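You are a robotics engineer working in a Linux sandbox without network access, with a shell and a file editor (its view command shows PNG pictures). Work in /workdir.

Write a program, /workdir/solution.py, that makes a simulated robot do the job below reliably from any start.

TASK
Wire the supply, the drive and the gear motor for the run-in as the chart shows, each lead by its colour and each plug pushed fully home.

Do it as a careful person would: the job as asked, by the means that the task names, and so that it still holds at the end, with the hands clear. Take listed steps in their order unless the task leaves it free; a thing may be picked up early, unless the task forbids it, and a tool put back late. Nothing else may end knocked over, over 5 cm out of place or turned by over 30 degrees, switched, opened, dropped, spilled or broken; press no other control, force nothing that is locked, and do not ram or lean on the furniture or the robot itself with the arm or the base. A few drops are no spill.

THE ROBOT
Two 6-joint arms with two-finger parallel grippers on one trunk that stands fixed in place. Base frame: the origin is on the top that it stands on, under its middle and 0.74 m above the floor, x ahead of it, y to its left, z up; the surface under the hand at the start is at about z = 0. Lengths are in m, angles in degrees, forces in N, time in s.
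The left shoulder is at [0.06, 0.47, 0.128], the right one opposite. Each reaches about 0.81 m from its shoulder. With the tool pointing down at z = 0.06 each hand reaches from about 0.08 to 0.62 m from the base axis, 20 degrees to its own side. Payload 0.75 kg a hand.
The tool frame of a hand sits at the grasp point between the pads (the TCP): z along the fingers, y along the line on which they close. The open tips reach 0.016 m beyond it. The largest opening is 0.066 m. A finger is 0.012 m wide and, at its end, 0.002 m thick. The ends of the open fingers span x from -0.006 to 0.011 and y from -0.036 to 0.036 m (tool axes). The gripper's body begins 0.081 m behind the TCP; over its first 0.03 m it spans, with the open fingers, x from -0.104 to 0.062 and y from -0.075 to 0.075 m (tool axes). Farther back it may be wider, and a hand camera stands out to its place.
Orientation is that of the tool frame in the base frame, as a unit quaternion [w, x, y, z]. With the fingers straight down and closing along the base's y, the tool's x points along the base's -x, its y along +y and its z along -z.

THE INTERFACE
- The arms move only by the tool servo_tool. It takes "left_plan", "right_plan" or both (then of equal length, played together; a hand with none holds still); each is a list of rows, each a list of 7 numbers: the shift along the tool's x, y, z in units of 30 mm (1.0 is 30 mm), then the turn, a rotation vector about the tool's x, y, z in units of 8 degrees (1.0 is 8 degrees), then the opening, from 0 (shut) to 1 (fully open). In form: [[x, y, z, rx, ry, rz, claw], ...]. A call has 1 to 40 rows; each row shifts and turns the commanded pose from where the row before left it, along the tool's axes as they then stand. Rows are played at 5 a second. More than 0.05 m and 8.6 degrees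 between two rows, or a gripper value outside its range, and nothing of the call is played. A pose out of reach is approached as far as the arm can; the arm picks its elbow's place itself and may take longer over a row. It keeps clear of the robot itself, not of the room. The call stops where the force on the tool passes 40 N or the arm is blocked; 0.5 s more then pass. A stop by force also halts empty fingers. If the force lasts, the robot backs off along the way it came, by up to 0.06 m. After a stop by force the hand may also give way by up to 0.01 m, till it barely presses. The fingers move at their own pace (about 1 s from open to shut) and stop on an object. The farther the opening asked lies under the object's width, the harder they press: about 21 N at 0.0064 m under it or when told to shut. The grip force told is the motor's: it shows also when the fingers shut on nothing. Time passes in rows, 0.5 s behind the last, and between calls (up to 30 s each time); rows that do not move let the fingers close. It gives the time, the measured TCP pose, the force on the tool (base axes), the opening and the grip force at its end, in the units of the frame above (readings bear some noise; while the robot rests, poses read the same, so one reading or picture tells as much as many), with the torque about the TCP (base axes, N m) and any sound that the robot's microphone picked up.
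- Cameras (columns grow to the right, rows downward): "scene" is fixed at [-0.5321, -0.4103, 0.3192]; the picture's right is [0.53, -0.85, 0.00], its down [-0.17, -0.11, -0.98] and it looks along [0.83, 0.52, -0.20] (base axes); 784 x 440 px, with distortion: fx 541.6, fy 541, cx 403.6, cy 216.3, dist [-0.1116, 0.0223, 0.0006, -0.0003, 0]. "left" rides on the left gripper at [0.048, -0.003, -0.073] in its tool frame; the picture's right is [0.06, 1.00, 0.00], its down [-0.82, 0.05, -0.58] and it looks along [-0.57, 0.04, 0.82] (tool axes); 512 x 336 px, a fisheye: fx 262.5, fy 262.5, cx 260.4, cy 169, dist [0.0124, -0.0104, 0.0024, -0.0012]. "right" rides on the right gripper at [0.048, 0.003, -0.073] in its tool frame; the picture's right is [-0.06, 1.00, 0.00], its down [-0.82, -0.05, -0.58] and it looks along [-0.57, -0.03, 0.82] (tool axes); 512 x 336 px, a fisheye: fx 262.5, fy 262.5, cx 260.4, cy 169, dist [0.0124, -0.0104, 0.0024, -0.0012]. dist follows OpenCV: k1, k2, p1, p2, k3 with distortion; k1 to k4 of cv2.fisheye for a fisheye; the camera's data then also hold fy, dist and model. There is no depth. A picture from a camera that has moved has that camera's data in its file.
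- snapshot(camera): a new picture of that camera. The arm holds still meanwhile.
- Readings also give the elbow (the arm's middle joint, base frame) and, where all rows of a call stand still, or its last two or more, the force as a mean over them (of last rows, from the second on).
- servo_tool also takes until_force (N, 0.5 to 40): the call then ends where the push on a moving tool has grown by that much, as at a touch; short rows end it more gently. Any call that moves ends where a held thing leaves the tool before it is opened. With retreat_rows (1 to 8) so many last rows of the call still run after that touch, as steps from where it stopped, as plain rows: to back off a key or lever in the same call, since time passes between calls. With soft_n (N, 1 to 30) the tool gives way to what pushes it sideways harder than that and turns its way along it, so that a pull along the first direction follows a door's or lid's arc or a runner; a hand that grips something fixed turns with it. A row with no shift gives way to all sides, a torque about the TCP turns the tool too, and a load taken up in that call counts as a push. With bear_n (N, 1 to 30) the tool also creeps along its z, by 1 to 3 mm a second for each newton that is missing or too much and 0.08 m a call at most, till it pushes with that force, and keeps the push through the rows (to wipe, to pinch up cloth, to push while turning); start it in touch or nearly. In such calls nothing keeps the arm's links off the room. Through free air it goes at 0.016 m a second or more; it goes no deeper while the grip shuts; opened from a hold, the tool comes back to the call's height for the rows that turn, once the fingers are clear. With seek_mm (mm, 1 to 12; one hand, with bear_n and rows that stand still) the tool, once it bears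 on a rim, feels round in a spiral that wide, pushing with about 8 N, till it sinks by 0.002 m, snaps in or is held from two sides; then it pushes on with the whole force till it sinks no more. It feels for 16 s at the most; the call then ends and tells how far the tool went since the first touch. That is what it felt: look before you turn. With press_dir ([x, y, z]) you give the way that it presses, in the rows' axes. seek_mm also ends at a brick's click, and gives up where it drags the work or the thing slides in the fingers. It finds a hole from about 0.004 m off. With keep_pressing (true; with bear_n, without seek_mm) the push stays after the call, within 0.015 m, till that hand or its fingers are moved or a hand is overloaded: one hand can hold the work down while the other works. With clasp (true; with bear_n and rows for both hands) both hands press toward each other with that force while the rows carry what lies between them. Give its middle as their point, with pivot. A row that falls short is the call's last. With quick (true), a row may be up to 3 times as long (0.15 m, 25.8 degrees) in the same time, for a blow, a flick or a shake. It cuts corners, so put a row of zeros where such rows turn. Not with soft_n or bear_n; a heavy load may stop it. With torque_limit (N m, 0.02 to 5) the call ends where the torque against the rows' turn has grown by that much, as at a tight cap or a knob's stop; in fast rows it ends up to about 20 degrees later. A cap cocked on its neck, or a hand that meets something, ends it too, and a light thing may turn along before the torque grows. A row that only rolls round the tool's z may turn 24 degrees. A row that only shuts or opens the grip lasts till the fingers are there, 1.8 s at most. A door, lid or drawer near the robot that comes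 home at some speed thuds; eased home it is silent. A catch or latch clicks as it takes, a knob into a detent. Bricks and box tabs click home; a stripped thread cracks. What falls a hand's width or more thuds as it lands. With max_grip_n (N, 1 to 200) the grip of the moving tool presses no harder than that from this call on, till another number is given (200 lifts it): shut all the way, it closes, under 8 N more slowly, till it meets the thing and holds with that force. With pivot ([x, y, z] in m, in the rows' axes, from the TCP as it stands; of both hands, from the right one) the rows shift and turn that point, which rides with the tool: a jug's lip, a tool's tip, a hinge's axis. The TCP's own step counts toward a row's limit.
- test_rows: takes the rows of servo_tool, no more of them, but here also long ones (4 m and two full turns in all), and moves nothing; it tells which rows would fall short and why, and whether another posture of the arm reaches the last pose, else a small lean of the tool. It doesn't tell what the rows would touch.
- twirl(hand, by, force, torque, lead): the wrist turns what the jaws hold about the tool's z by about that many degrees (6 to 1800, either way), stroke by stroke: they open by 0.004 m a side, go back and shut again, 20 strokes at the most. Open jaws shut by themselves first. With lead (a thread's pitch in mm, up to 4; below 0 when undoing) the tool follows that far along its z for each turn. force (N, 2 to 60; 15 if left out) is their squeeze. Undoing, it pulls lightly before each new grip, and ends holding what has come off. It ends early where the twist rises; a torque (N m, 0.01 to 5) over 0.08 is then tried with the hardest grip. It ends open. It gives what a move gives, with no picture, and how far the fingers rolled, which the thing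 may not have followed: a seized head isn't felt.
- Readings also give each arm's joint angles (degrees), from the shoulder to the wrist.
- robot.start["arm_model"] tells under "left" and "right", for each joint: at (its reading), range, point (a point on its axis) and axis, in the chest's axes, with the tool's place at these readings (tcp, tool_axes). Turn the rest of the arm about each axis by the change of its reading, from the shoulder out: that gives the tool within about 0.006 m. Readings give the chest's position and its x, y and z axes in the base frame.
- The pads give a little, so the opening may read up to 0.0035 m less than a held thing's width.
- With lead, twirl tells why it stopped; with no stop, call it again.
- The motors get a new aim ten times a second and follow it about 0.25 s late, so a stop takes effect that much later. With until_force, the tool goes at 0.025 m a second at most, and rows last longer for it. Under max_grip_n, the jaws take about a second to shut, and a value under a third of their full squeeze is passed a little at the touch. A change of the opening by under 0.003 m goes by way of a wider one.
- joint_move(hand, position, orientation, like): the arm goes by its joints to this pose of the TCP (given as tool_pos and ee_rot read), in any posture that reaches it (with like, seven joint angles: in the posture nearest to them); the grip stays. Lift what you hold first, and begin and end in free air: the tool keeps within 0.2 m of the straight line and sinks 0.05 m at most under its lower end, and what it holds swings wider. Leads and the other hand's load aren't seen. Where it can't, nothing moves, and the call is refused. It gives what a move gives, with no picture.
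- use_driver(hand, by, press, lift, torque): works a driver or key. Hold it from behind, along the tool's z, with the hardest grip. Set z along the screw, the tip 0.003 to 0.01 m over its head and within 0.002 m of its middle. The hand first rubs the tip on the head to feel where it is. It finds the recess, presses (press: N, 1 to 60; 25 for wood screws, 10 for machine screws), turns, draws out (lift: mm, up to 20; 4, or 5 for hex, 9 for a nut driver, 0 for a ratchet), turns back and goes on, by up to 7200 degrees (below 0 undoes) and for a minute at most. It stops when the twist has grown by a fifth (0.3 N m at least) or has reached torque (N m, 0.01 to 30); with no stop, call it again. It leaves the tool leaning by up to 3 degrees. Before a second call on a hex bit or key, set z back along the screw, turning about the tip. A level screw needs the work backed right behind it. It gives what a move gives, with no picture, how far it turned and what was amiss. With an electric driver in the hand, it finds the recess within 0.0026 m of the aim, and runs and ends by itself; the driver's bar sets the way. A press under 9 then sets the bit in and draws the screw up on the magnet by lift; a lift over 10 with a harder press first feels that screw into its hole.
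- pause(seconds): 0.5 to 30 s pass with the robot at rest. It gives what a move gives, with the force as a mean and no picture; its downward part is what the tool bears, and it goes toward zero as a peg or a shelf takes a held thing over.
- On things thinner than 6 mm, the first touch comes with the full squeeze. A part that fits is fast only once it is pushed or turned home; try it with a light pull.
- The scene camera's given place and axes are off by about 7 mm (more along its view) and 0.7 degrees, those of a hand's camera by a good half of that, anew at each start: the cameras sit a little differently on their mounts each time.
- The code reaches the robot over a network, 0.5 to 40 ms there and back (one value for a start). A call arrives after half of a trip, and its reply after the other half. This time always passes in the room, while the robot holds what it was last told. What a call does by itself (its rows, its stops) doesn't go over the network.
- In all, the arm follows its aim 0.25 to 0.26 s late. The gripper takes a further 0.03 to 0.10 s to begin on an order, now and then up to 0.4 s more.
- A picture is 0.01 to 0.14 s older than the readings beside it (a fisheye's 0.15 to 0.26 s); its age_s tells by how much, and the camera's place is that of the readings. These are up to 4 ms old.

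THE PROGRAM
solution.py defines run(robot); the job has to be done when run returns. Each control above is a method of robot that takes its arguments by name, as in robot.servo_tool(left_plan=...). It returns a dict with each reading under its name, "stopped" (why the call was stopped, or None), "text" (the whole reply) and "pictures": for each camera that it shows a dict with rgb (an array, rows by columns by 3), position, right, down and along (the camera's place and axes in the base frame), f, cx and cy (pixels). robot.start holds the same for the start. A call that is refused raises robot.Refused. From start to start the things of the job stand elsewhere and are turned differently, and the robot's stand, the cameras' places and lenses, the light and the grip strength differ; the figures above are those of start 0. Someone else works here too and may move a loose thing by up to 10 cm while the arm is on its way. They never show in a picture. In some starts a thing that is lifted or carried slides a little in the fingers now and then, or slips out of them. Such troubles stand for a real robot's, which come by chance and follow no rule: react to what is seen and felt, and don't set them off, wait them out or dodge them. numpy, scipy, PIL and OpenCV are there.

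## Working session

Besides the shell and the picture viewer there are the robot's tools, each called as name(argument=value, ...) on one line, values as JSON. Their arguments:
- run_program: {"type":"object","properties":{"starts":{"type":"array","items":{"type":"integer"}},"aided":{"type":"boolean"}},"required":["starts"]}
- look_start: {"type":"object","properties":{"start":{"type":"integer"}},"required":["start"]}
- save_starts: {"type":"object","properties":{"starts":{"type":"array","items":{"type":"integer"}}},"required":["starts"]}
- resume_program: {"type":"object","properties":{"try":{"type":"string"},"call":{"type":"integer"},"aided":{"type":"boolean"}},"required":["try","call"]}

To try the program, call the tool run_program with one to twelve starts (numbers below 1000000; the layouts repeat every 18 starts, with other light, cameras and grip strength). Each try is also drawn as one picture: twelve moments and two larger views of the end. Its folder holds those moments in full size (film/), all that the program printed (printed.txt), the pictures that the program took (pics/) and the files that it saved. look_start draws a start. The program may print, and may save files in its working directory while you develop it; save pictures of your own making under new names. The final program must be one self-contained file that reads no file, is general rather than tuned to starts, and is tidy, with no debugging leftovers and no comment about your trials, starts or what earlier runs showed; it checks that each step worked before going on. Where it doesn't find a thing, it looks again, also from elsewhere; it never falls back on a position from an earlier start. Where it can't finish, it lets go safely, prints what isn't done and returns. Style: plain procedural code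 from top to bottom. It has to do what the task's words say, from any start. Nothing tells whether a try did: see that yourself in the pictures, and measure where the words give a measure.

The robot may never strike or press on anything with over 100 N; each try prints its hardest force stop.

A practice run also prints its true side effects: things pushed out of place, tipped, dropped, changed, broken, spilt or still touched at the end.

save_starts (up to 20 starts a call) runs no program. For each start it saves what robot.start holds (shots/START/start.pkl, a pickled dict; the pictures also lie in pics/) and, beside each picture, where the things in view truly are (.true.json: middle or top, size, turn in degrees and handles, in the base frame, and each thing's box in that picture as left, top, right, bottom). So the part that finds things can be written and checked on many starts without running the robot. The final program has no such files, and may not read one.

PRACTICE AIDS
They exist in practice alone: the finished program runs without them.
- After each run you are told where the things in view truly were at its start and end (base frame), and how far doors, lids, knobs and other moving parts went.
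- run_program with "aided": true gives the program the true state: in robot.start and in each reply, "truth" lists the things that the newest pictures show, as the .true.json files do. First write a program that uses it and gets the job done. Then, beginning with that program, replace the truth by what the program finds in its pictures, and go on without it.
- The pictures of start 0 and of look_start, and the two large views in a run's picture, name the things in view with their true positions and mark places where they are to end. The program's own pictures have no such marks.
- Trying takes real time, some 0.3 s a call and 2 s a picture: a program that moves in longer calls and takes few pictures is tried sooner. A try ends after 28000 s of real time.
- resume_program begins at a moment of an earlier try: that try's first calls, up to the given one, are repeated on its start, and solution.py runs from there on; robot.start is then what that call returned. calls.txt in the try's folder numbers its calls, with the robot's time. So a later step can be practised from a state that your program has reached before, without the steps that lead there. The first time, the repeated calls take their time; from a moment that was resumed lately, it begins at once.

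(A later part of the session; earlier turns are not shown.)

```bash
cd /workdir; cat src/h_find.py
```

```text
# ---------------------------------------------------------------- finding the leads

def on_map(layer, points):
    return sample(layer, (points[..., 1::-1] - MAP_GRID[0, 0, 1::-1]) / MAP_CELL)


def in_sight(job, view, camera, points):
    """Which points near the bench the view shows from above, with nothing in the way."""
    seen = apply(invert(camera), points)
    pixels, sight = project(view, seen), camera[0] - points
    shown = inside(view, pixels, 2) & (unit(seen)[..., 2] > 0.3) & (unit(sight)[..., 2] > 0.5)
    shown[shown] = sample(view["open"], pixels[shown]) > 2
    for rise in (0.0, 0.018, 0.036, 0.046, 0.07, 0.095, 0.14):
        between = points[shown] + sight[shown] * np.minimum(rise / sight[shown][:, 2:], 1)
        in_base = apply(bench_pose(job["bench"]), between)
        shown[shown] = np.min([box_distance(between, standing_boxes(job)), post_distance(in_base), drum_distance(in_base, ARM_FEET)], axis=0) > 0.002
    return shown


def overhead(view, camera, shown, height):
    """The view as from straight above at this height: how much each shown cell of the map has each lead's colour."""
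    colours = np.zeros(MAP_GRID.shape)
    colours[shown] = sample(view["image"], project(view, apply(invert(camera), MAP_GRID[shown] + [0, 0, height])))
    layers = {colour: lead_likeness(colours, colour) * shown for colour in COLOURS}
    value = colours.max(axis=-1)
    dark_line = ramp(value / (ndimage.grey_closing(value, 6) + 1), 0.8, 0.64) * ndimage.minimum_filter(shown, 5)
    coloured = ndimage.maximum_filter(np.max([layers[colour] for colour in COLOURS if colour != "black"], axis=0), 4)
    layers["black"] = np.maximum(layers["black"], dark_line) * (1 - ramp(coloured, 0.1, 0.5))
    return layers


def lying(place, heading, height):
    return np.r_[place[:2], height], rot_z(heading)


def heading_of(pose):
    return np.degrees(np.arctan2(pose[1][1, 0], pose[1][0, 0]))


def middle_of(plug):
    return apply(plug, [-BODY_LENGTH / 2, 0, 0])


def roll_of(pose):
    return np.degrees(np.arctan2(pose[1][2, 1], pose[1][2, 2]))


def on_edge(plug, roll):
    """A plug at the same place on the bench, rolled by this angle."""
    height = LYING_HEIGHT * abs(rot_x(roll)[1, 1:]).sum()
    return np.r_[plug[0][:2], height], rot_z(heading_of(plug)) @ rot_x(roll)


def shell_match(view, camera, plug):
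    """How well the bare metal ahead of the green plug agrees with an oblong shell at this pose."""
    corners = list(itertools.product((0, PIN_LENGTH["green"]), *[(half, -half) for half in BOX_SHELL]))
    pixels = np.round(8 * project(view, apply(compose(invert(camera), plug), corners))).astype(np.int32)
    mask = cv2.fillPoly(np.zeros(view["open"].shape, np.uint8), [cv2.convexHull(pixels)], 1, shift=3)
    warmth, green = view["image"][..., 0] / (view["image"][..., 2] + 1), likeness(view["image"], "green")
    around = warmth[(cv2.dilate(mask, np.ones((25, 25))) > 0) & (green < 0.1)]
    return np.sum((ramp(warmth - np.median(around), 0.04, 0.14) - 0.5) * (1 - green) * mask) if len(around) else 0.0


def fit_lying(view, camera, colour, plug):
    """The pose of a plug on the bench and how well it fits.  Its cable may hold the green one rolled onto an edge."""
    flat, share = fit_plug(view, colour, camera, on_edge(plug, 0), [0.005, 0.005, 0.0003, 0.1, 0.5, 8], (8, 4, 3))
    fits = [(on_edge(flat, 0), share)]
    if colour == "green" and np.linalg.norm(camera[0] - plug[0]) < 0.19:
        for roll in (0, -25, 25, 45):
            start = moved(on_edge(flat, roll), (camera[0] - flat[0]) * [1, 1, 0] * 0.00006 * abs(roll) / camera[0][2])
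            pose, share = fit_plug(view, colour, camera, start, [0.004, 0.004, 0.001, 10, 5, 8], (8, 5, 3, 3))
            other = rolled(pose, -np.copysign(90, roll_of(pose)))
            doubt = 4 * (abs(roll_of(pose)) < 20)
            pose = other if shell_match(view, camera, other) > shell_match(view, camera, pose) + doubt else pose
            fits.append((on_edge(pose, roll_of(pose) * (abs(roll_of(pose)) > 12)), share - 0.05))
    return max(fits, key=lambda fit: fit[1])


def plugs_in(view, camera, colour, layer):
    """The plugs of a colour in a view, as thick patches with a cable leaving them, each with how well it fits."""
    mask = cv2.morphologyEx((layer > 0.5).astype(np.uint8), cv2.MORPH_CLOSE, np.ones((3, 3)))
    thickness = ndimage.gaussian_filter(cv2.distanceTransform(mask, cv2.DIST_L2, 5), 1.0) * MAP_CELL
    thickness[ndimage.maximum_filter(thickness, 21) > 0.016] = 0
    headings, plugs = np.arange(0, 360, 5), []
    ways = np.array([rot_z(heading)[:, 0] for heading in headings])
    for _ in range(5):
        peak, thick = MAP_GRID.reshape(-1, 3)[thickness.argmax()], thickness.max()
        if thick < 0.0052:
            break
        middle = MAP_GRID[(np.linalg.norm(MAP_GRID - peak, axis=-1) < 0.022) & (thickness > 0.65 * thick)].mean(axis=0)
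        thickness[np.minimum(*np.linalg.norm([MAP_GRID - middle, MAP_GRID - peak], axis=-1)) < 0.02] = 0
        tails = on_map(layer, middle - ways[:, None] * np.linspace(0.02, 0.034, 8)[:, None]).mean(axis=1)
        tails = ndimage.gaussian_filter1d(tails, 1.0, mode="wrap")
        best = np.flatnonzero((tails == ndimage.maximum_filter1d(tails, 9, mode="wrap")) & (tails > max(0.25, 0.6 * tails.max())))
        fits = [fit_lying(view, camera, colour, lying(middle + ways[k] * BODY_LENGTH / 2, headings[k], LYING_HEIGHT))
                for k in best[:3]]
        plugs += [(plug, share * ramp(on_map(layer, apply(plug, TAIL_POINTS)).mean(), 0.2, 0.6)) for plug, share in fits]
    return distinct([(plug, share) for plug, share in plugs if share > 0.5])


def distinct(plugs):
    """Of the plugs that share a place, the one that fits best; the best come first."""
    kept = []
    for plug, share in sorted(plugs, key=lambda fit: -fit[1]):
        if all(np.linalg.norm(middle_of(plug) - middle_of(other)) > 0.035 for other, _ in kept):
            kept.append((plug, share))
    return kept


def notice(job, view):
    """Bring the map of the cables and the list of the lying plugs up to date with a view."""
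    camera = camera_of(job, view)
    shown = in_sight(job, view, camera, MAP_GRID + [0, 0, LYING_HEIGHT])
    for colour, layer in overhead(view, camera, shown, CABLE_RADIUS).items():
        job["map"][colour][shown] = layer[shown]
    layers = overhead(view, camera, shown, LYING_HEIGHT)
    for colour in (colour for colour in COLOURS if open_sockets(job, colour)):
        still = [(plug, share * (1 - 0.3 * on_map(1.0 * shown, apply(plug, BODY_POINTS)).min())) for plug, share in job["lying"][colour]
                 if on_map(shown * (1 - layers[colour]), apply(plug, BODY_POINTS)).mean() < 0.5]
        job["lying"][colour] = distinct(plugs_in(view, camera, colour, layers[colour]) + still)


def open_sockets(job, colour):
    return [name for name in job["chart"][colour] if name not in job["plugged"]]


def forget(job, colour):
    job["map"][colour], job["lying"][colour] = np.zeros(MAP_GRID.shape[:2]), []


def cable_spots(job, colour):
    """Poses on straight, bare stretches of a cable, each with how clear it lies."""
    layers = job["map"]
    crowd = np.max([layers[each] for each in COLOURS], axis=0)
    offsets = np.stack(np.meshgrid(*[np.arange(-7, 8) * MAP_CELL] * 2, indexing="ij"), axis=-1)
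    scores = []
    for heading in range(0, 180, 10):
        along, across = np.moveaxis(abs(offsets @ rot_z(heading)[:2, :2]), -1, 0)
        line = ramp(along, 0.012, 0.01) * ramp(across, 0.002, 0.0)
        flanks = ramp(along, 0.009, 0.007) * ramp(abs(across - 0.009), 0.003, 0.002)
        scores.append(cv2.filter2D(layers[colour], -1, line / line.sum()) - 1.5 * cv2.filter2D(crowd, -1, flanks / flanks.sum()))
    score, headings, spots = np.max(scores, axis=0), 10 * np.argmax(scores, axis=0), []
    while score.max() > 0.35:
        cell = np.unravel_index(np.argmax(score), score.shape)
        spots.append((lying(MAP_GRID[cell], headings[cell], CABLE_RADIUS), score[cell]))
        score[max(cell[0] - 4, 0):cell[0] + 5, max(cell[1] - 4, 0):cell[1] + 5] = 0
    return spots


def free_plugs(job, colour):
    return [plug for plug, _ in job["lying"][colour][:len(open_sockets(job, colour))]]


def socket_for(job, colour, plug):
    """The left end of a lead goes to its left socket, so that the cable makes no loop."""
    names = sorted(open_sockets(job, colour), key=lambda name: SOCKETS[name][1])
    others = [middle_of(other) for other in free_plugs(job, colour) if other is not plug]
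    outward = middle_of(plug) - others[0] if others else plug[1][:, 0]
    return names[-1 if outward[1] > 0 else 0]


def next_socket(job, colour):
    return max(open_sockets(job, colour), key=lambda name: abs(SOCKETS[name][1]))


def next_plugs(job, colour):
    """The plugs of a lead that may go in now: that for the outer socket first, unless it keeps failing."""
    return [plug for plug in free_plugs(job, colour)
            if socket_for(job, colour, plug) == next_socket(job, colour) or job["setbacks"][colour] >= PATIENCE]


def survey(job, colour):
    """Look down on the bench from one place after another, the likeliest first, until a lead's free plugs are found."""
    near = job["expected"].get(colour, before_socket(next_socket(job, colour)))
    places = [(abs(middle - near[0]) / 0.05 + abs(own_side(job, hand) * y - near[1]) / 0.1 + 0.5 * (hand != job["working"])
               + abs(heading) / 15, hand, x, y, z, heading, pitch)
              for hand in HANDS for middle, x, y, z, heading, pitch in SURVEY_POSES]
    for tried, (_, hand, x, y, z, heading, pitch) in enumerate(sorted(places)[:4 + 4 * job["setbacks"][colour]]):
        if len(free_plugs(job, colour)) == len(open_sockets(job, colour)) or (tried > 1 and next_plugs(job, colour)):
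            return
        work_with(job, hand)
        side = own_side(job, hand)
        goal = nearest_posture(job, hand, (x, side * y, z), side * heading, pitch, FULL_OPENING, 0.02)
        if goal is not None and go(job, hand, goal, FULL_OPENING):
            notice(job, look(job, hand))
            note("survey", hand, x, y, pitch, [(middle_of(plug)[:2].round(3).tolist(), round(heading_of(plug)), round(float(share), 2)) for plug, share in job["lying"][colour]])


def crowding(job, colour, points):
    """How much of these places the other leads cover."""
    return np.max([on_map(job["map"][other], points) for other in COLOURS if other != colour], axis=0).mean()


def before_socket(name):
    return socket_place(name) - [0.06, 0, 0]


def beyond_arc(job, colour, place):
    """How far a place lies outside the half ellipse in which a lead hangs once both its plugs are in; inside, below 0."""
    ends = [SOCKETS[name][1] for name in job["chart"][colour]]
    radius, half = CABLE_LENGTH / np.pi, abs(ends[0] - ends[1]) / 2
    out = min(place[0] + BODY_LENGTH + RELIEF_LENGTH, 0) / np.sqrt(2 * radius ** 2 - half ** 2)
    return (np.hypot(out, (place[1] - np.mean(ends)) / half) - 1) * radius


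def wired(job):
    return [colour for colour in COLOURS if not open_sockets(job, colour)]


def under_arcs(job, colours, place):
    """How much (0 to 1) the arc of one of these leads hangs in the way of fingers at a place."""
    return max([ramp(abs(beyond_arc(job, colour, place)), 0.04, 0.018) for colour in colours], default=0.0)


def across_arcs(job, place, goal):
    """Whether the arc of a wired lead hangs between two places."""
    return any(beyond_arc(job, colour, place) * beyond_arc(job, colour, goal) < 0 for colour in wired(job))


CABLE_LENGTH = 0.31
PATIENCE = 4
MAP_CELL = 0.002
MAP_GRID = np.stack(np.meshgrid(np.arange(-0.34, 0.008, MAP_CELL), np.arange(-0.5, 0.5, MAP_CELL), 0.0, indexing="ij"), axis=-1)[:, :, 0]
TAIL_POINTS = np.linspace([-0.033, 0, 0], [-0.044, 0, 0], 5)
BODY_POINTS = np.linspace([-0.005, -0.004, 0], [-0.025, 0.004, 0], 5)
SURVEY_POSES = ((-0.09, -0.11, 0.21, 0.19, 0, 0), (-0.09, -0.11, 0.06, 0.19, 0, 0), (-0.18, -0.14, 0.25, 0.2, 0, -20),
                (-0.18, -0.13, 0.1, 0.2, 0, -20), (-0.12, -0.12, 0.1, 0.14, -50, 0), (-0.12, -0.12, 0.2, 0.14, 40, 0))
```

```bash
cd /workdir; cat src/i_pick.py
```

```text
# ---------------------------------------------------------------- choosing a grip

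def on_bench(pose, cable):
    """The pose, raised or lowered so that the fingertips stand just above the bench as they hold."""
    width, gap = (2 * CABLE_RADIUS, -0.0005) if cable else (0.018, 0.001)
    lowest = min(apply(pose, FINGERTIPS + [0, side * width / 2, 0])[:, 2].min() for side in (1, -1))
    up = [0, 0, 1] - pose[1][:, 1] * pose[1][2, 1]
    return moved(pose, up / up[2] * (gap - lowest))


def grip_pose(grip):
    """The tool's pose with its pads on both sides of the grip's spot."""
    axes = grip["spot"][1] @ rot_z(grip["swing"]) @ rot_x(grip["roll"]) @ tool_axes(0, grip["pitch"])
    return on_bench((grip["spot"][0] - axes @ PAD, axes), grip["cable"])


def backed_off(pose, distance):
    return moved(pose, -distance * pose[1][:, 2])


def held_pose(pose, grip, opening=None):
    """Where in the tool's frame a lying plug comes to sit as the fingers shut on it at this pose.

    The square plug may stay caught by its edges, as the opening then tells.
    """
    plug, across = grip["plug"], pose[1][:, 1]
    flat = unit(across * [1, 1, 0])
    middle = middle_of(plug) - flat * (across @ (middle_of(plug) - pose[0])) / (across @ flat)
    along = np.cross(flat, [0, 0, 1])
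    held = middle + along * BODY_LENGTH / 2, np.c_[along, across, np.cross(along, across)]
    if grip["colour"] == "green":
        askew = roll_of(plug) - roll_of(held)
        held = rolled(held, askew if opening is None else np.copysign(np.interp(opening, *EDGE_GRIPS), askew))
    return compose(invert(pose), held)


def stretch(job, hand, place):
    """A cost for working far from the shoulder, where the arm is soft."""
    return max(0, np.linalg.norm(place - apply(job[hand]["footing"], shoulder(hand))) - 0.45) / 0.1


def grips_on(job, colour, plug, spot, cable, swings, pitches, rolls):
    """Ways to take hold of a spot, each with a cost for being askew, crowded or tried in vain before."""
    width = 0.002 if cable else plug[0][2]
    for swing in swings:
        frame = spot[0], rot_z(heading_of(spot) + swing)
        crowd = [crowding(job, colour, apply(frame, [[x, side * (width + y), 0] for x in (-0.006, 0, 0.006) for y in reach]))
                 for reach in ((-width, 0.002, 0.005), (0.007, 0.01)) for side in (1, -1)]
        askew = abs(wrap(2 * swing)) / 2
        opening = 2 * width + (0.009 if max(crowd) > 0.1 else 0.016) + 0.0003 * askew
        for hand, pitch, roll in itertools.product(HANDS, pitches, rolls):
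            grip = {"hand": hand, "colour": colour, "plug": plug, "spot": spot, "cable": cable, "opening": opening,
                    "swing": swing, "pitch": pitch, "roll": roll, "socket": None}
            place, axes = grip_pose(grip)
            again = sum(0.7 + 2.0 * (np.trace(axes.T @ failed[1]) > 2.95) for failed in job["failed"]
                        if np.linalg.norm(failed[0] - place) < 0.012)
            grip["cost"] = (8 * max(crowd[:2]) + max(crowd) + 5 * under_arcs(job, wired(job), spot[0]) + again
                            + askew / 15 + abs(pitch - pitches[0]) / 20 + (roll / 15) ** 2
                            + (colour == "green") * (2.0 if cable else abs(roll) / 15) + stretch(job, hand, place))
            yield grip


def within_reach(job, grip, pose, margin=0.004):
    """Joint angles for gripping at this pose if the hand can come in along its fingers, else None."""
    q = feasible(job, grip["hand"], pose, grip["opening"], margin)
    above = None if q is None else feasible(job, grip["hand"], backed_off(pose, APPROACH), grip["opening"], 2 * margin)
    return q if above is not None and abs(above - q).max() < 60 else None


def serves_socket(job, grip, name):
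    """Whether the hand can take the plug with this grip and bring it home without winding up its cable."""
    hand, pose = grip["hand"], grip_pose(grip)
    q = within_reach(job, grip, pose)
    for tilt in () if q is None else (-2.5, 2.5):
        held = shifted(held_pose(pose, grip), np.array([0, 0, 0, 0, tilt, 0]))
        entry = entry_for(job, hand, grip["colour"], name, held, 0.0015)
        if entry is None or abs(wound_heading(job, hand, q) - wound_heading(job, hand, entry[1])) > 165:
            return False
    return q is not None


def body_grips(job, colour, plug, swings, pitches, rolls):
    return list(grips_on(job, colour, plug, (middle_of(plug), plug[1]), False, swings, pitches, rolls))


def is_caught(job, colour, plug):
    """Whether the last plug of a lead lies in another's arc, which its cable would hook on the way to the socket."""
    names = open_sockets(job, colour)
    return len(names) == 1 and any(beyond_arc(job, other, middle_of(plug)) < 0 < beyond_arc(job, other, before_socket(names[0]))
                                   for other in wired(job))


def plugging_grip(job, colour):
    """The best grip that takes a plug of this lead straight to its socket, or None."""
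    grips, hardship = [], max(0, job["setbacks"][colour] - PATIENCE)
    for plug in next_plugs(job, colour):
        name, caught = socket_for(job, colour, plug), is_caught(job, colour, plug)
        grips += [dict(grip, socket=name, cost=grip["cost"] + stretch(job, grip["hand"], socket_place(name)))
                  for grip in body_grips(job, colour, plug, (0, 10, -10), PITCHES, (0, 5, -5, 11, -11, 18, -18))
                  if grip["cost"] + 5 * caught < 4.5 + 1.5 * hardship]
    return next((grip for grip in sorted(grips, key=lambda grip: grip["cost"]) if serves_socket(job, grip, grip["socket"])), None)


def shifting_grip(job, colour):
    """The best grip, on a plug or on the cable near it, for laying that plug in a better place; or None."""
    grips, spots = [], cable_spots(job, colour)
    swings, rolls = (0, 180, 20, -20, 160, -160, 38, -38, 142, -142), (0, 10, -10, 20, -20, 28, -28)
    for plug in next_plugs(job, colour):
        goal = before_socket(socket_for(job, colour, plug))
        found = body_grips(job, colour, plug, swings, (10, -5, 25, 38), rolls[:5])
        for spot, score in spots:
            apart = np.linalg.norm(spot[0] - apply(plug, [-BODY_LENGTH - RELIEF_LENGTH, 0, 0]))
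            if 0.008 < apart < 0.14:
                found += [dict(grip, cost=grip["cost"] + 2 - score + apart / 0.03)
                          for grip in grips_on(job, colour, plug, spot, True, swings, (0, 15, 30), rolls)]
        caught = is_caught(job, colour, plug)
        grips += [dict(grip, cost=grip["cost"] + 8 * (caught and across_arcs(job, grip["spot"][0], goal))) for grip in found]
    grips.sort(key=lambda grip: grip["cost"])
    reachable = (grip for grip in grips if within_reach(job, grip, grip_pose(grip)) is not None)
    return next((grip for grip in itertools.islice(reachable, 15) if resting_pose(job, grip) is not None), None)


def waiting_cost(job, colour, name, plug):
    """How poor a place it is for a plug to lie in until it is taken to this socket."""
    middle = middle_of(plug)
    return (abs(middle[0] + 0.11) / 0.05 + abs(middle[1] - SOCKETS[name][1]) / 0.12
            + 12 * crowding(job, colour, apply(plug, ROOM_POINTS)) + 5 * under_arcs(job, wired(job), middle))


def resting_pose(job, grip):
    """The tool's pose for laying the gripped end down in the open, where a hand can take it to its socket; or None."""
    colour, hand, pose = grip["colour"], grip["hand"], grip_pose(grip)
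    name = socket_for(job, colour, grip["plug"])
    start = joints_for(job, hand, pose)
    plug = grip["plug"][0], rot_z(wrap(2 * grip["swing"]) / 2) @ grip["plug"][1]
    plug = on_edge(plug, 0) if grip["cable"] else plug
    anchors = [before_socket(other) for other in job["chart"][colour] if other in job["plugged"]]
    others = [other for other in COLOURS if other != colour]
    options = []
    for x, y, heading in itertools.product((-0.08, -0.1, -0.12, -0.14, -0.16), np.arange(-0.3, 0.31, 0.03), range(-90, 91, 30)):
        target = lying(np.array([x, y]) + rot_z(heading)[:2, 0] * BODY_LENGTH / 2, heading, LYING_HEIGHT)
        way = np.linalg.norm(middle_of(target) - middle_of(plug))
        if way > 0.025 and all(np.linalg.norm(apply(target, [-0.06, 0, 0]) - anchor) < 0.24 for anchor in anchors):
            cost = (waiting_cost(job, colour, name, target) + way / 0.1 + abs(wrap(heading - heading_of(grip["plug"]))) / 50
                    + abs(heading) / 150 + 3 * under_arcs(job, others, (x, y)) + 6 * across_arcs(job, pose[0], (x, y)))
            options.append((cost, target))
    for _, target in sorted(options, key=lambda option: option[0])[:80]:
        rest = on_bench(compose(compose(target, invert(plug)), pose), grip["cable"])
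        q = within_reach(job, grip, rest)
        if (q is not None and abs(wound_heading(job, hand, q) - wound_heading(job, hand, start)) < 150
                and any(serves_socket(job, again, name) for again in body_grips(job, colour, target, (0,), PITCHES, (0,)))):
            return rest
    return None


# ---------------------------------------------------------------- picking up and laying down

def find_again(job, grip, view):
    """The grip, set right by a close view; None if the lead is no longer there."""
    notice(job, view)
    if grip["cable"]:
        spots = [(None, spot) for spot, _ in cable_spots(job, grip["colour"])]
    else:
        spots = [(plug, (middle_of(plug), plug[1])) for plug, _ in job["lying"][grip["colour"]]]
    for plug, spot in sorted(spots, key=lambda pair: np.linalg.norm(pair[1][0] - grip["spot"][0])):
        turned = wrap(heading_of(spot) - heading_of(grip["spot"]))
        turned = wrap(2 * turned) / 2 if grip["cable"] else turned
        if np.linalg.norm(spot[0] - grip["spot"][0]) < 0.012 and max(abs(turned), abs(roll_of(spot) - roll_of(grip["spot"]))) < 15:
            return dict(grip, plug=plug or grip["plug"], spot=(spot[0], rot_z(turned) @ grip["spot"][1]))
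    return None


def take_hold(job, grip):
    """Come down on the spot and shut the fingers; gives the grip as taken, or None where nothing is rightly held."""
    hand, colour = grip["hand"], grip["colour"]
    work_with(job, hand)
    job["failed"].append(grip_pose(grip))
    if not go(job, hand, joints_for(job, hand, backed_off(grip_pose(grip), APPROACH)), 0.044, 0.01):
        note("no way to the grip")
        return None
    grip = find_again(job, grip, look(job, hand))
    if grip is None or within_reach(job, grip, grip_pose(grip), 0.001) is None:
        note("not there" if grip is None else "no longer in reach")
        return None
    if not slide(job, hand, backed_off(grip_pose(grip), 0.024), grip["opening"] + 0.004):
        return None
    if not grip["cable"]:
        view = look(job, hand)
        plug, share = fit_lying(view, camera_of(job, view), colour, grip["plug"])
        note("close fit", round(share, 2), ((plug[0] - grip["plug"][0]) * 1000).round(1), round(heading_of(plug) - heading_of(grip["plug"]), 1))
        if share > 0.4:
            plug = on_edge(plug, roll_of(grip["plug"]))
            grip = dict(grip, plug=plug, spot=(middle_of(plug), plug[1]))
    pose = grip_pose(grip)
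    if slide(job, hand, backed_off(pose, 0.006), grip["opening"]) and slide(job, hand, pose, learn=0.0):
        send(job, hand, [], 0.0, rest=5)
        note("shut", job[hand]["opening"], ((tool(job, hand)[0] - pose[0]) * 1000).round(1))
        if holds(job, grip):
            return grip
    let_go(job, hand, grip["opening"])
    return None


def holds(job, grip):
    squarely = grip["socket"] and not (grip["colour"] == "green" and abs(grip["roll"]) > 5)
    low, high = (0.0008, 0.008) if grip["cable"] else (0.012, 0.0175 if squarely else 0.022)
    return low < job[grip["hand"]]["opening"] < high


def let_go(job, hand, opening):
    """Ease off, open the fingers and draw them away."""
    if job[hand]["unsure"]:
        take_over(job, hand, 0.0)
    follow(job, hand, [job[hand]["q"]], learn=0.0)
    send(job, hand, [], opening, rest=4)
    draw_back(job, hand)


def draw_back(job, hand):
    place, axes = tool(job, hand)
    for way in (-axes[:, 2], np.array([0, 0, 1.0]), unit([-1, 0, 2])):
        pose = place + way * max(0.045, (CARRY_HEIGHT - place[2]) / way[2]), axes
        if feasible(job, hand, pose, job[hand]["opening"], 0.002) is not None:
            return slide(job, hand, pose)
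    return False


def lay_down(job, grip, pose):
    hand = grip["hand"]
    if go(job, hand, joints_for(job, hand, backed_off(pose, APPROACH)), margin=0.008):
        slide(job, hand, moved(pose, [0, 0, 0.001]), learn=0.0)
    let_go(job, hand, grip["opening"] + 0.004)


FINGERTIPS = np.array([[-0.002, 0.0, 0.0152], [0.0085, 0.0, 0.0162]])
PAD = np.array([0.003, 0.0, 0.0105])
PITCHES = (19, 27, 14)
EDGE_GRIPS = ((0.0153, 0.0162, 0.0173, 0.0191, 0.0203, 0.0208), (0, 5, 10, 20, 30, 40))
APPROACH = 0.06
CARRY_HEIGHT = 0.085
ROOM_POINTS = np.array([[x, y, 0] for x in np.arange(-0.04, 0.011, 0.005) for y in np.arange(-0.018, 0.019, 0.004)])
```

```bash
cd /workdir; cat src/j_insert.py src/k_run.py; cat dev/plan_test.py dev/hook.py dev/build.sh
```

```text
# ---------------------------------------------------------------- plugging in

def sharp_camera(job, view):
    """The camera's pose, set right by the discs that the view shows."""
    discs = disc_edges(view, camera_of(job, view), 8)
    if not discs:
        return camera_of(job, view)

    def residual(x):
        misses = disc_misses(view, camera_of(job, dict(view, q=view["q"] + x)), discs)
        return (misses + job[view["hand"]]["errors"][17]) / EDGE_NOISE

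    return camera_of(job, dict(view, q=view["q"] + least_squares(residual, np.zeros(6), np.zeros(6), np.full(6, 0.1))))


def aim_pose(colour, name, held, roll, gap):
    """The tool's pose that has the held plug square before a socket, the pin's tip this far from the face."""
    return compose((socket_place(name) - [gap + PIN_LENGTH[colour], 0, 0], rot_x(roll)), invert(held))


def entry_for(job, hand, colour, name, held, margin):
    """A roll of the held plug at which the hand can bring it home, with the joint angles there; or None."""
    for roll in (0,) if colour == "green" else (0, 10, -10, 20, -20, 30, -30, 40, -40):
        before = aim_pose(colour, name, held, roll, STAND_OFF)
        poses = aim_pose(colour, name, held, roll, -PIN_LENGTH[colour]), before, moved(before, [0, 0, 0.03])
        joints = [feasible(job, hand, pose, 0.024, margin) for pose in poses]
        if all(q is not None for q in joints) and np.ptp(joints, axis=0).max() < 40:
            return roll, joints[0]
    return None


def beside_disc(view, camera, name):
    """The view without the socket's disc, against which a plug of the same colour has no outline."""
    rim = project(view, apply(invert(camera), disc_rim(name, radius=DISC_RADIUS + 0.0015)))
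    return dict(view, open=cv2.fillPoly(view["open"].copy(), [np.round(rim).astype(np.int32)], 0))


def see_held(job, grip, held, touching):
    """The plug's pose in the hand, if it is made out, and how far the tip's true place is off the arm's reading.

    The plug is taken to sit as before unless it fits clearly better tilted, or slid away.
    """
    hand, colour = grip["hand"], grip["colour"]
    view = look(job, hand)
    camera = sharp_camera(job, view)
    view = beside_disc(view, camera, grip["socket"])
    true_tool = compose(camera, invert(camera_in_tool(job[hand])))
    fits, rise, roll = [], 0.0012 if touching else 0.0004, 2.0 if colour == "green" else 0.1
    for doubt, spread, reaches in ((0.0, [0.002, 0.0004, rise, roll, 0.4, 1], (6, 3, 3)),
                                   (0.1, [0.002, 0.0004, rise, roll, 5, 1], (7, 4, 3)),
                                   (0.2, [0.005, 0.0005, 0.002, 3 * roll, 12, 3], (14, 8, 4, 3))):
        plug, share = fit_plug(view, colour, camera, compose(true_tool, held), spread, reaches, touching)
        fits.append((share - doubt, compose(invert(true_tool), plug)))
        note("   held", round(share, 2), *show_held(fits[-1][1]))
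        if share > 0.85:
            break
    share, held = max(fits, key=lambda fit: fit[0])
    tip = apply(held, [PIN_LENGTH[colour], 0, 0])
    note("   tip", ((apply(true_tool, tip) - socket_place(grip["socket"])) * 1000).round(1), "off", ((apply(tool(job, hand), tip) - apply(true_tool, tip)) * 1000).round(1))
    return (held if share > 0.25 and holds(job, grip) else None), apply(tool(job, hand), tip) - apply(true_tool, tip)


def line_up(job, hand, pose, tip):
    """Creep up to a pose until the tip is in line with its place there."""
    for back in (0.003, 0.001, 0.0, 0.0, 0.0):
        if not follow(job, hand, [job[hand]["q"] + nudge_for(job, hand, moved(pose, [-back, 0, 0]), tip)], learn=0.35):
            return
        miss = apply(tool(job, hand), tip) - apply(pose, tip)
        if back < 0.002 and np.linalg.norm(miss[1:]) < 0.0004:
            return


def push_home(job, hand, pose, tip):
    """Push the tip in, counted from its pose at the face, until it bears up; gives its depth and if it snapped home."""
    already, lean, snapped = len(job["heard"]), np.zeros(3), False
    depth = command = (apply(tool(job, hand), tip) - apply(pose, tip))[0]
    while command < 0.045:
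        command += 0.002 if snapped else 0.0035
        free = slide(job, hand, moved(pose, lean + [command, 0, 0]), learn=0.0)
        depth = (apply(tool(job, hand), tip) - apply(pose, tip))[0]
        note("   push", round(command * 1000), ((apply(tool(job, hand), tip) - apply(pose, tip)) * 1000).round(1), job[hand]["force"], (lean * 1000).round(1))
        most_push, most_lead = (15, 0.015) if snapped else (12, 0.012) if depth < 0.0035 else (19, 0.026)
        snapped = "snap" in job["heard"][already:]
        if not free or -job[hand]["force"][0] > most_push or command - depth > most_lead:
            break
        if depth > 0.0025 and not snapped:
            lean -= (apply(tool(job, hand), PAD) - apply(pose, PAD)) * [0, 0.7, 0.7]
    return depth, snapped


def carry(job, hand, held, goal):
    job[hand]["load"] = [np.r_[apply(held, [x, 0, 0]), radius] for x, radius in ((0.008, 0.005), (-0.007, 0.008), (-0.03, 0.008))]
    arrived = go(job, hand, goal, margin=0.008)
    job[hand]["load"] = []
    return arrived


def dragged(end, start, goal):
    """The pose in which a lead's free end comes to lie as its other end is led from one place to another."""
    for place in np.linspace(start, goal, 8):
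        apart = (end - place) * [1, 1, 0]
        end = place + unit(apart) * min(np.linalg.norm(apart), LEASH[0] + np.sqrt(max(LEASH[1] ** 2 - place[2] ** 2, 0)))
    return lying(end + unit(apart) * BODY_LENGTH / 2, np.degrees(np.arctan2(apart[1], apart[0])), LYING_HEIGHT)


def pull_through(job, grip, held, end):
    """Draw the lead out and up, so that its other end slides from under the rest and comes to lie before its socket."""
    hand, colour = grip["hand"], grip["colour"]
    name = next(name for name in job["chart"][colour] if name != grip["socket"])
    start, own = middle_of(grip["plug"]), SOCKETS[grip["socket"]][1]
    side, options = np.sign(own - SOCKETS[name][1]), []
    above = [other for other in wired(job) if min(beyond_arc(job, other, place) for place in np.linspace(start, end, 20)) < -0.005]
    below = [other for other in wired(job) if other not in above]
    for x, out, z in itertools.product((-0.07, -0.1, -0.13), np.arange(0, 0.17, 0.02), np.arange(0.09, 0.27, 0.025)):
        place = np.array([x, own + side * out, z])
        trailing = dragged(end, start, place)
        caught = any(beyond_arc(job, other, middle_of(trailing)) * beyond_arc(job, other, before_socket(name)) < 0 for other in above)
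        propped = max(under_arcs(job, below, apply(trailing, [-back, 0, 0])) for back in (0.06, 0.09, 0.12))
        options.append((waiting_cost(job, colour, name, trailing) + 5 * caught + 2.5 * propped
                        + z / 0.25 + out / 0.3 + abs(x + 0.1) / 0.2, place, trailing))
    for _, place, trailing in sorted(options, key=lambda option: option[0]):
        for heading in (45, 20, 0):
            plug = place + rot_z(side * heading)[:, 0] * BODY_LENGTH / 2, rot_z(side * heading)
            goal = feasible(job, hand, compose(plug, invert(held)), 0.02, 0.02)
            if goal is not None and abs(wound_heading(job, hand, goal) - wound_heading(job, hand, job[hand]["q"])) < 180:
                note("pull to", place, heading, "end", end[:2], "->", middle_of(trailing)[:2], round(heading_of(trailing)))
                job["expected"][colour] = middle_of(trailing)
                return carry(job, hand, held, goal)
    return True


def plug_in(job, grip, held):
    """Carry the held plug to its socket and push it home; True if it snapped in."""
    hand, colour, name = grip["hand"], grip["colour"], grip["socket"]
    entry = entry_for(job, hand, colour, name, held, 0.0)
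    if entry is None:
        return False
    roll = entry[0]
    arrived = carry(job, hand, held, joints_for(job, hand, moved(aim_pose(colour, name, held, roll, STAND_OFF), [0, 0, 0.03])))
    checkpoint(job, grip=grip, held=held)
    for offset in SEARCH if arrived else ():
        if not (holds(job, grip) and slide(job, hand, aim_pose(colour, name, held, roll, STAND_OFF))):
            break
        held, off = see_held(job, grip, held, False)
        if held is None or entry_for(job, hand, colour, name, held, -0.002) is None:
            note("   lost, or no room to push")
            break
        tip = apply(held, [PIN_LENGTH[colour], 0, 0])
        pose = moved(aim_pose(colour, name, held, roll, 0), off + np.r_[0, offset])
        slide(job, hand, moved(pose, [-0.009, 0, 0]))
        line_up(job, hand, moved(pose, [-0.002, 0, 0]), tip)
        depth, snapped = push_home(job, hand, pose, tip)
        if snapped:
            return True
        held = see_held(job, grip, held, depth < 0.003)[0] or held
    return False


def plug_gap(job, view, colour, name):
    """How far the plug's body stands off its socket in a view; None where the socket holds no plug."""
    camera = sharp_camera(job, view)
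    home = socket_place(name), np.eye(3)
    plug, share = fit_plug(beside_disc(view, camera, name), colour, camera, home, [0.003, 0.0005, 0.0002, 3, 1, 2], (7, 4, 3))
    shown = lead_likeness(sample(view["image"], project(view, apply(compose(invert(camera), home), BODY_POINTS[2:]))), colour).mean()
    note("   home?", name, round(share, 2), round(shown, 2), ((plug[0] - socket_place(name)) * 1000).round(1), turn_of(plug[1]).round(1))
    return -plug[0][0] if share > 0.35 else 0.0 if shown > 0.5 else None


def confirm(job, colour, name):
    """Look at a socket, and press its plug home if it stands off; True if the plug is in."""
    hand = min(HANDS, key=lambda each: stretch(job, each, socket_place(name)) + 0.8 * (each != job["working"]))
    plug = lying(np.zeros(2), 0, LYING_HEIGHT)
    grip = {"colour": colour, "plug": plug, "spot": (middle_of(plug), plug[1]), "cable": False, "swing": 0, "pitch": 27, "roll": 0}
    held = held_pose(grip_pose(grip), grip)
    at_face, pressed = aim_pose(colour, name, held, 0, 0), False
    work_with(job, hand)
    for back in (0.05, 0.04, 0.06):
        above = feasible(job, hand, backed_off(moved(at_face, [PIN_LENGTH[colour], 0, 0]), back), 0.034, 0.002)
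        if above is None or not go(job, hand, above, 0.034, 0.008):
            continue
        gap = plug_gap(job, look(job, hand), colour, name)
        if gap is not None and gap < (0.003 if pressed else 0.0013):
            return True
        if gap is not None:
            pose, pressed = moved(at_face, [PIN_LENGTH[colour] - gap, 0, 0]), True
            if slide(job, hand, backed_off(pose, 0.006)) and slide(job, hand, pose):
                send(job, hand, [], 0.0, rest=5)
                push_home(job, hand, at_face, apply(held, [PIN_LENGTH[colour], 0, 0]))
            let_go(job, hand, 0.026)
    return False


STAND_OFF = 0.028
LEASH = (0.045, 0.29)
SEARCH = 0.0013 * np.array([(0, 0), (0, 0), (0, 1), (0, -1), (1, 0), (-1, 0)])


# ---------------------------------------------------------------- the job

def put_back(job, grip):
    """Lay a plug that did not go in back on the bench."""
    hand = grip["hand"]
    place, axes = tool(job, hand)
    slide(job, hand, (np.r_[min(place[0], -0.055), place[1:]], axes), learn=0.0)
    if job[hand]["opening"] < 0.001:
        let_go(job, hand, grip["opening"])
    else:
        draw_back(job, hand)
        lay_down(job, grip, resting_pose(job, grip) or grip_pose(grip))


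def work_on(job, grip):
    """Take one step with a lead: plug one end in, or lay it where it can be taken.  True if a plug went home."""
    note("GRIP", *show_grip(grip))
    colour, hand, name = grip["colour"], grip["hand"], grip["socket"]
    others = [(plug, 0.6) for plug in free_plugs(job, colour) if plug is not grip["plug"]]
    end = middle_of(others[0][0]) if others else apply(grip["plug"], [-CABLE_LENGTH - 0.06, 0, 0])
    job["expected"][colour] = middle_of(grip["plug"])
    grip = take_hold(job, grip)
    if grip is None:
        return False
    held = held_pose(tool(job, hand), grip, job[hand]["opening"])
    draw_back(job, hand)
    if name is None:
        rest = resting_pose(job, grip) or grip_pose(grip)
        note("lay down at", rest[0], tool_angles(rest[1]))
        lay_down(job, grip, rest)
    elif (len(open_sockets(job, colour)) == 1 or pull_through(job, grip, held, end)) and plug_in(job, grip, held):
        let_go(job, hand, 0.026)
        job["plugged"].append(name)
        check_plug(job, colour, name)
    else:
        put_back(job, grip)
    forget(job, colour)
    if name not in job["plugged"]:
        job["lying"][colour], job["expected"][colour] = others, tool(job, hand)[0]
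    return name in job["plugged"]


def check_plug(job, colour, name):
    if not confirm(job, colour, name):
        job["plugged"].remove(name)
        job["expected"].pop(colour, None)
        job["setbacks"][colour] += 1
        forget(job, colour)


def check_plugs(job):
    """Look at every plug that was put in; True if all are still home."""
    job["heard"], count = "", len(job["plugged"])
    for name in sorted(job["plugged"], key=lambda name: SOCKETS[name][1] * own_side(job, job["working"]), reverse=True):
        check_plug(job, SOCKETS[name][0], name)
    return len(job["plugged"]) == count


def unfinished(job):
    return [colour for colour in COLOURS if open_sockets(job, colour) and job["setbacks"][colour] < MOST_SETBACKS]


def hindrances(job, colour):
    """For each other lead, how much this one's arc would hang in the way of the plug that is to be taken next."""
    return {other: max([under_arcs(job, [colour], middle_of(plug)) for plug in next_plugs(job, other)], default=0.0)
            for other in unfinished(job) if other != colour}


def reluctance(job, colour):
    """A begun lead comes first, then one that lies free, is in no other's way and need not climb over an arc later."""
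    plugs = next_plugs(job, colour)
    crowded = min([12 * crowding(job, colour, apply(plug, ROOM_POINTS)) for plug in plugs], default=2.0)
    behind = ramp(np.mean([middle_of(plug)[0] for plug in free_plugs(job, colour)] or [0.0]), -0.11, -0.16)
    enclosed = sum(beyond_arc(job, colour, middle_of(plug)) < 0 for other in hindrances(job, colour) for plug in next_plugs(job, other))
    return (3 * sum(hindrances(job, colour).values()) + min(crowded, 2.0) + 0.4 * enclosed - 2 * behind - abs(SOCKETS[next_socket(job, colour)][1]) / 0.2
            + 0.7 * max(0, job["setbacks"][colour] - 1) - 5 * (len(open_sockets(job, colour)) == 1))


def wire_up(job):
    while unfinished(job):
        colour = min(unfinished(job), key=lambda each: reluctance(job, each))
        checkpoint(job)
        note("== LEAD", colour, len(job["plugged"]), list(job["setbacks"].values()), {each: round(float(reluctance(job, each)), 1) for each in unfinished(job)})
        survey(job, colour)
        in_way = [other for other, amount in hindrances(job, colour).items() if amount > 0.7 and job["setbacks"][other] < 2]
        if in_way and len(open_sockets(job, colour)) == 2:
            colour = in_way[0]
            grip = shifting_grip(job, colour)
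        else:
            grip = plugging_grip(job, colour) or shifting_grip(job, colour)
        if grip is None:
            note("no grip for", colour)
            forget(job, colour)
        if grip is None or not work_on(job, grip):
            job["setbacks"][colour] += 1
        if "pop" in job["heard"]:
            check_plugs(job)


def run(robot):
    job = new_job(robot)
    if get_ready(job):
        wire_up(job)
        while not check_plugs(job):
            wire_up(job)
    for hand in HANDS:
        park(job, hand)
    for colour in COLOURS:
        for name in open_sockets(job, colour):
            print(f"Not done: the {colour} lead is not plugged into {name}.")


MOST_SETBACKS = 10
import sys; sys.path.insert(0,'/workdir/dev')
from lib import *
L=pickle.load(open('/workdir/dev/layouts.pkl','rb'))
def make(s):
    b,P=L[s]; b2=b.copy()
    if s!=11: b2[0]=0.235; b2[2]=0
    job=pickle.load(open('/workdir/runs/021_start1/check35.pkl','rb')); job['expected']={}
    for h in HANDS: job[h]['errors']*=0; job[h]['q']=raised_posture(h,np.zeros(6),0.32)
    assume_bench(job,b2)
    for c in COLOURS:
        forget(job,c); ends=[]
        for p,h in P[c]:
            p=apply(invert(bench_pose(b2)),apply(bench_pose(b),p)); ends.append(p)
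        for (p0,h),p,o in zip(P[c],ends,ends[::-1]):
            if rot_z(h)[:,0]@(p-o)<0: h+=180
            job['lying'][c].append((lying(p+rot_z(h)[:,0]*0.014,h,LYING_HEIGHT),0.9))
        draw(job,c,ends)
    return job
def draw(job,c,ends):
    cell=lambda p:tuple(np.round((p[1::-1]-MAP_GRID[0,0,1::-1])/MAP_CELL).astype(int).tolist())
    cv2.line(job['map'][c],cell(ends[0]),cell(ends[1]),1,2)
    for p,_ in job['lying'][c]: cv2.line(job['map'][c],cell(p[0]),cell(apply(p,[-0.03,0,0])),1,7)
if __name__=='__main__':
  carry=lambda job,hand,held,goal: True
  import lib; lib.carry=carry; lib.note=lambda *a: print('        ',*a)
  for s in eval(sys.argv[1]):
    job=make(s); print('--- layout',s)
    for step in range(20):
        if not unfinished(job): break
        colour=min(unfinished(job),key=lambda e:reluctance(job,e))
        in_way=[o for o,a in hindrances(job,colour).items() if a>0.7 and job['setbacks'][o]<2]
        if in_way and len(open_sockets(job,colour))==2: colour=in_way[0]; g=shifting_grip(job,colour); print('   (in way)',end='')
        else: g=plugging_grip(job,colour) or shifting_grip(job,colour)
        if g is None: print('   NO GRIP',colour); job['setbacks'][colour]+=1; continue
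        print('  ',*show_grip(g)); h=g['hand']
        others=[p for p in free_plugs(job,colour) if p is not g['plug']]
        pose=grip_pose(g)
        if g['socket'] is None:
            rest=resting_pose(job,g); plug=g['plug'][0],rot_z(wrap(2*g['swing'])/2)@g['plug'][1]
            new=on_edge(compose(compose(rest,invert(pose)),plug),0); print('         lay',middle_of(new)[:2],round(heading_of(new)))
            forget(job,colour); job['lying'][colour]=[(new,1)]+[(o,1) for o in others]; job['setbacks'][colour]+=1
            if others: draw(job,colour,[new[0],others[0][0]])
        else:
            if others:
                job[h]['q']=joints_for(job,h,backed_off(pose,0.06)); pull_through(job,g,held_pose(pose,g),middle_of(others[0])); job[h]['q']=raised_posture(h,np.zeros(6),0.32)
                e=job['expected'].get(colour,middle_of(others[0])); sd=-np.sign(SOCKETS[g['socket']][1])
            forget(job,colour); job['plugged'].append(g['socket'])
            if others: job['lying'][colour]=[(lying(e+rot_z(sd*85)[:,0]*0.015,sd*85,LYING_HEIGHT),1)]


# ---- dev only
import pickle, time, traceback
np.set_printoptions(precision=4, suppress=True, linewidth=200)
LOG = []
LAST = {}
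class Proxy:
    def __init__(s, robot):
        s.r = robot; s.start = robot.start; s.Refused = robot.Refused; s.n = 0
    def __getattr__(s, name):
        f = getattr(s.r, name)
        def call(**kw):
            s.n += 1
            r = f(**kw)
            if r.get('truth'): LAST['truth'] = r['truth']
            if 'time' in r: LAST['time'] = r['time']
            if name != 'snapshot':
                LAST['reply'] = r
                if name != 'test_rows': LAST['moved'] = s.n
                LOG.append(('call', s.n, name, kw, {k: v for k, v in r.items() if k not in ('pictures', 'truth')}))
                odd = [k for k in r if 'reach' in k or 'sound' in k or 'hear' in k]
                if r.get('stopped') or odd: print('   !! call', s.n + LAST.get('n0', 0), r.get('stopped'), [(k, r[k]) for k in odd])
            LAST['n'] = s.n
            return r
        return call
_look = look
import copy
def note(*a): print('[%s]' % (LAST.get('n', 0) + LAST.get('n0', 0)), *a)
def show_held(pose):
    pose = compose((np.zeros(3), tool_axes(0)), pose)
    return (pose[0] * 1000).round(1), Rotation.from_matrix(pose[1]).as_euler('ZYX', degrees=True).round(1)
def show_grip(g):
    return g['hand'], g['colour'], g['socket'], 'cable' if g['cable'] else 'body', g['spot'][0][:2].round(3), round(heading_of(g['spot'])), 'swing/pitch/roll', g['swing'], g['pitch'], g['roll'], 'open %.3f cost %.1f' % (g['opening'], g['cost'])
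def state(job, full=False):
    st = {k: copy.deepcopy(v) for k, v in job.items() if k not in ('robot', 'views', 'map', *HANDS)}
    st['views'] = []
    if full: st['map'] = {c: m.astype(np.float32) for c, m in job['map'].items()}
    for h in HANDS: st[h] = {k: (bool(v) if k == 'fingers' else copy.deepcopy(v)) for k, v in job[h].items()}
    return st
def look(job, hand):
    LAST['truth'] = None
    v = _look(job, hand)
    v['n'] = LAST['n']
    LOG.append(('view', LAST['n'], v, state(job), LAST['truth']))
    LAST['job'] = job
    return v
def checkpoint(job, **extra):
    st = state(job, True); st.update(extra)
    n = LAST['moved'] + LAST.get('n0', 0)
    pickle.dump(st, open('check%d.pkl' % n, 'wb')); print('checkpoint', n)
def restore(robot, run, n):
    job = pickle.load(open('/workdir/runs/%s/check%d.pkl' % (run, n), 'rb')); job['robot'] = robot; LAST['n0'] = n
    take_reading(job, robot.start)
    return job
def dump():
    out = [(e[0], e[1], {k: x for k, x in e[2].items() if k not in ('image', 'open')}, *e[3:]) if e[0] == 'view' else e for e in LOG]
    if 'job' in LAST: out.append(('end', LAST['n'], state(LAST['job'])))
    pickle.dump(out, open('log.pkl', 'wb'))
_run = run
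def run(robot):
    t = time.process_time()
    try:
        _run(Proxy(robot))
    except Exception:
        print(traceback.format_exc()[-1500:])
    finally:
        dump(); print('cpu %.0f s, robot time %s, calls %s' % (time.process_time() - t, LAST.get('time'), LAST.get('n')))
#!/bin/bash
# usage: build.sh [experiment.py ...]   (dev build with logging hook)
cd /workdir; cat src/*.py "$@" dev/hook.py > solution.py; python3 -c "import ast;ast.parse(open('solution.py').read())" && wc -l solution.py
```

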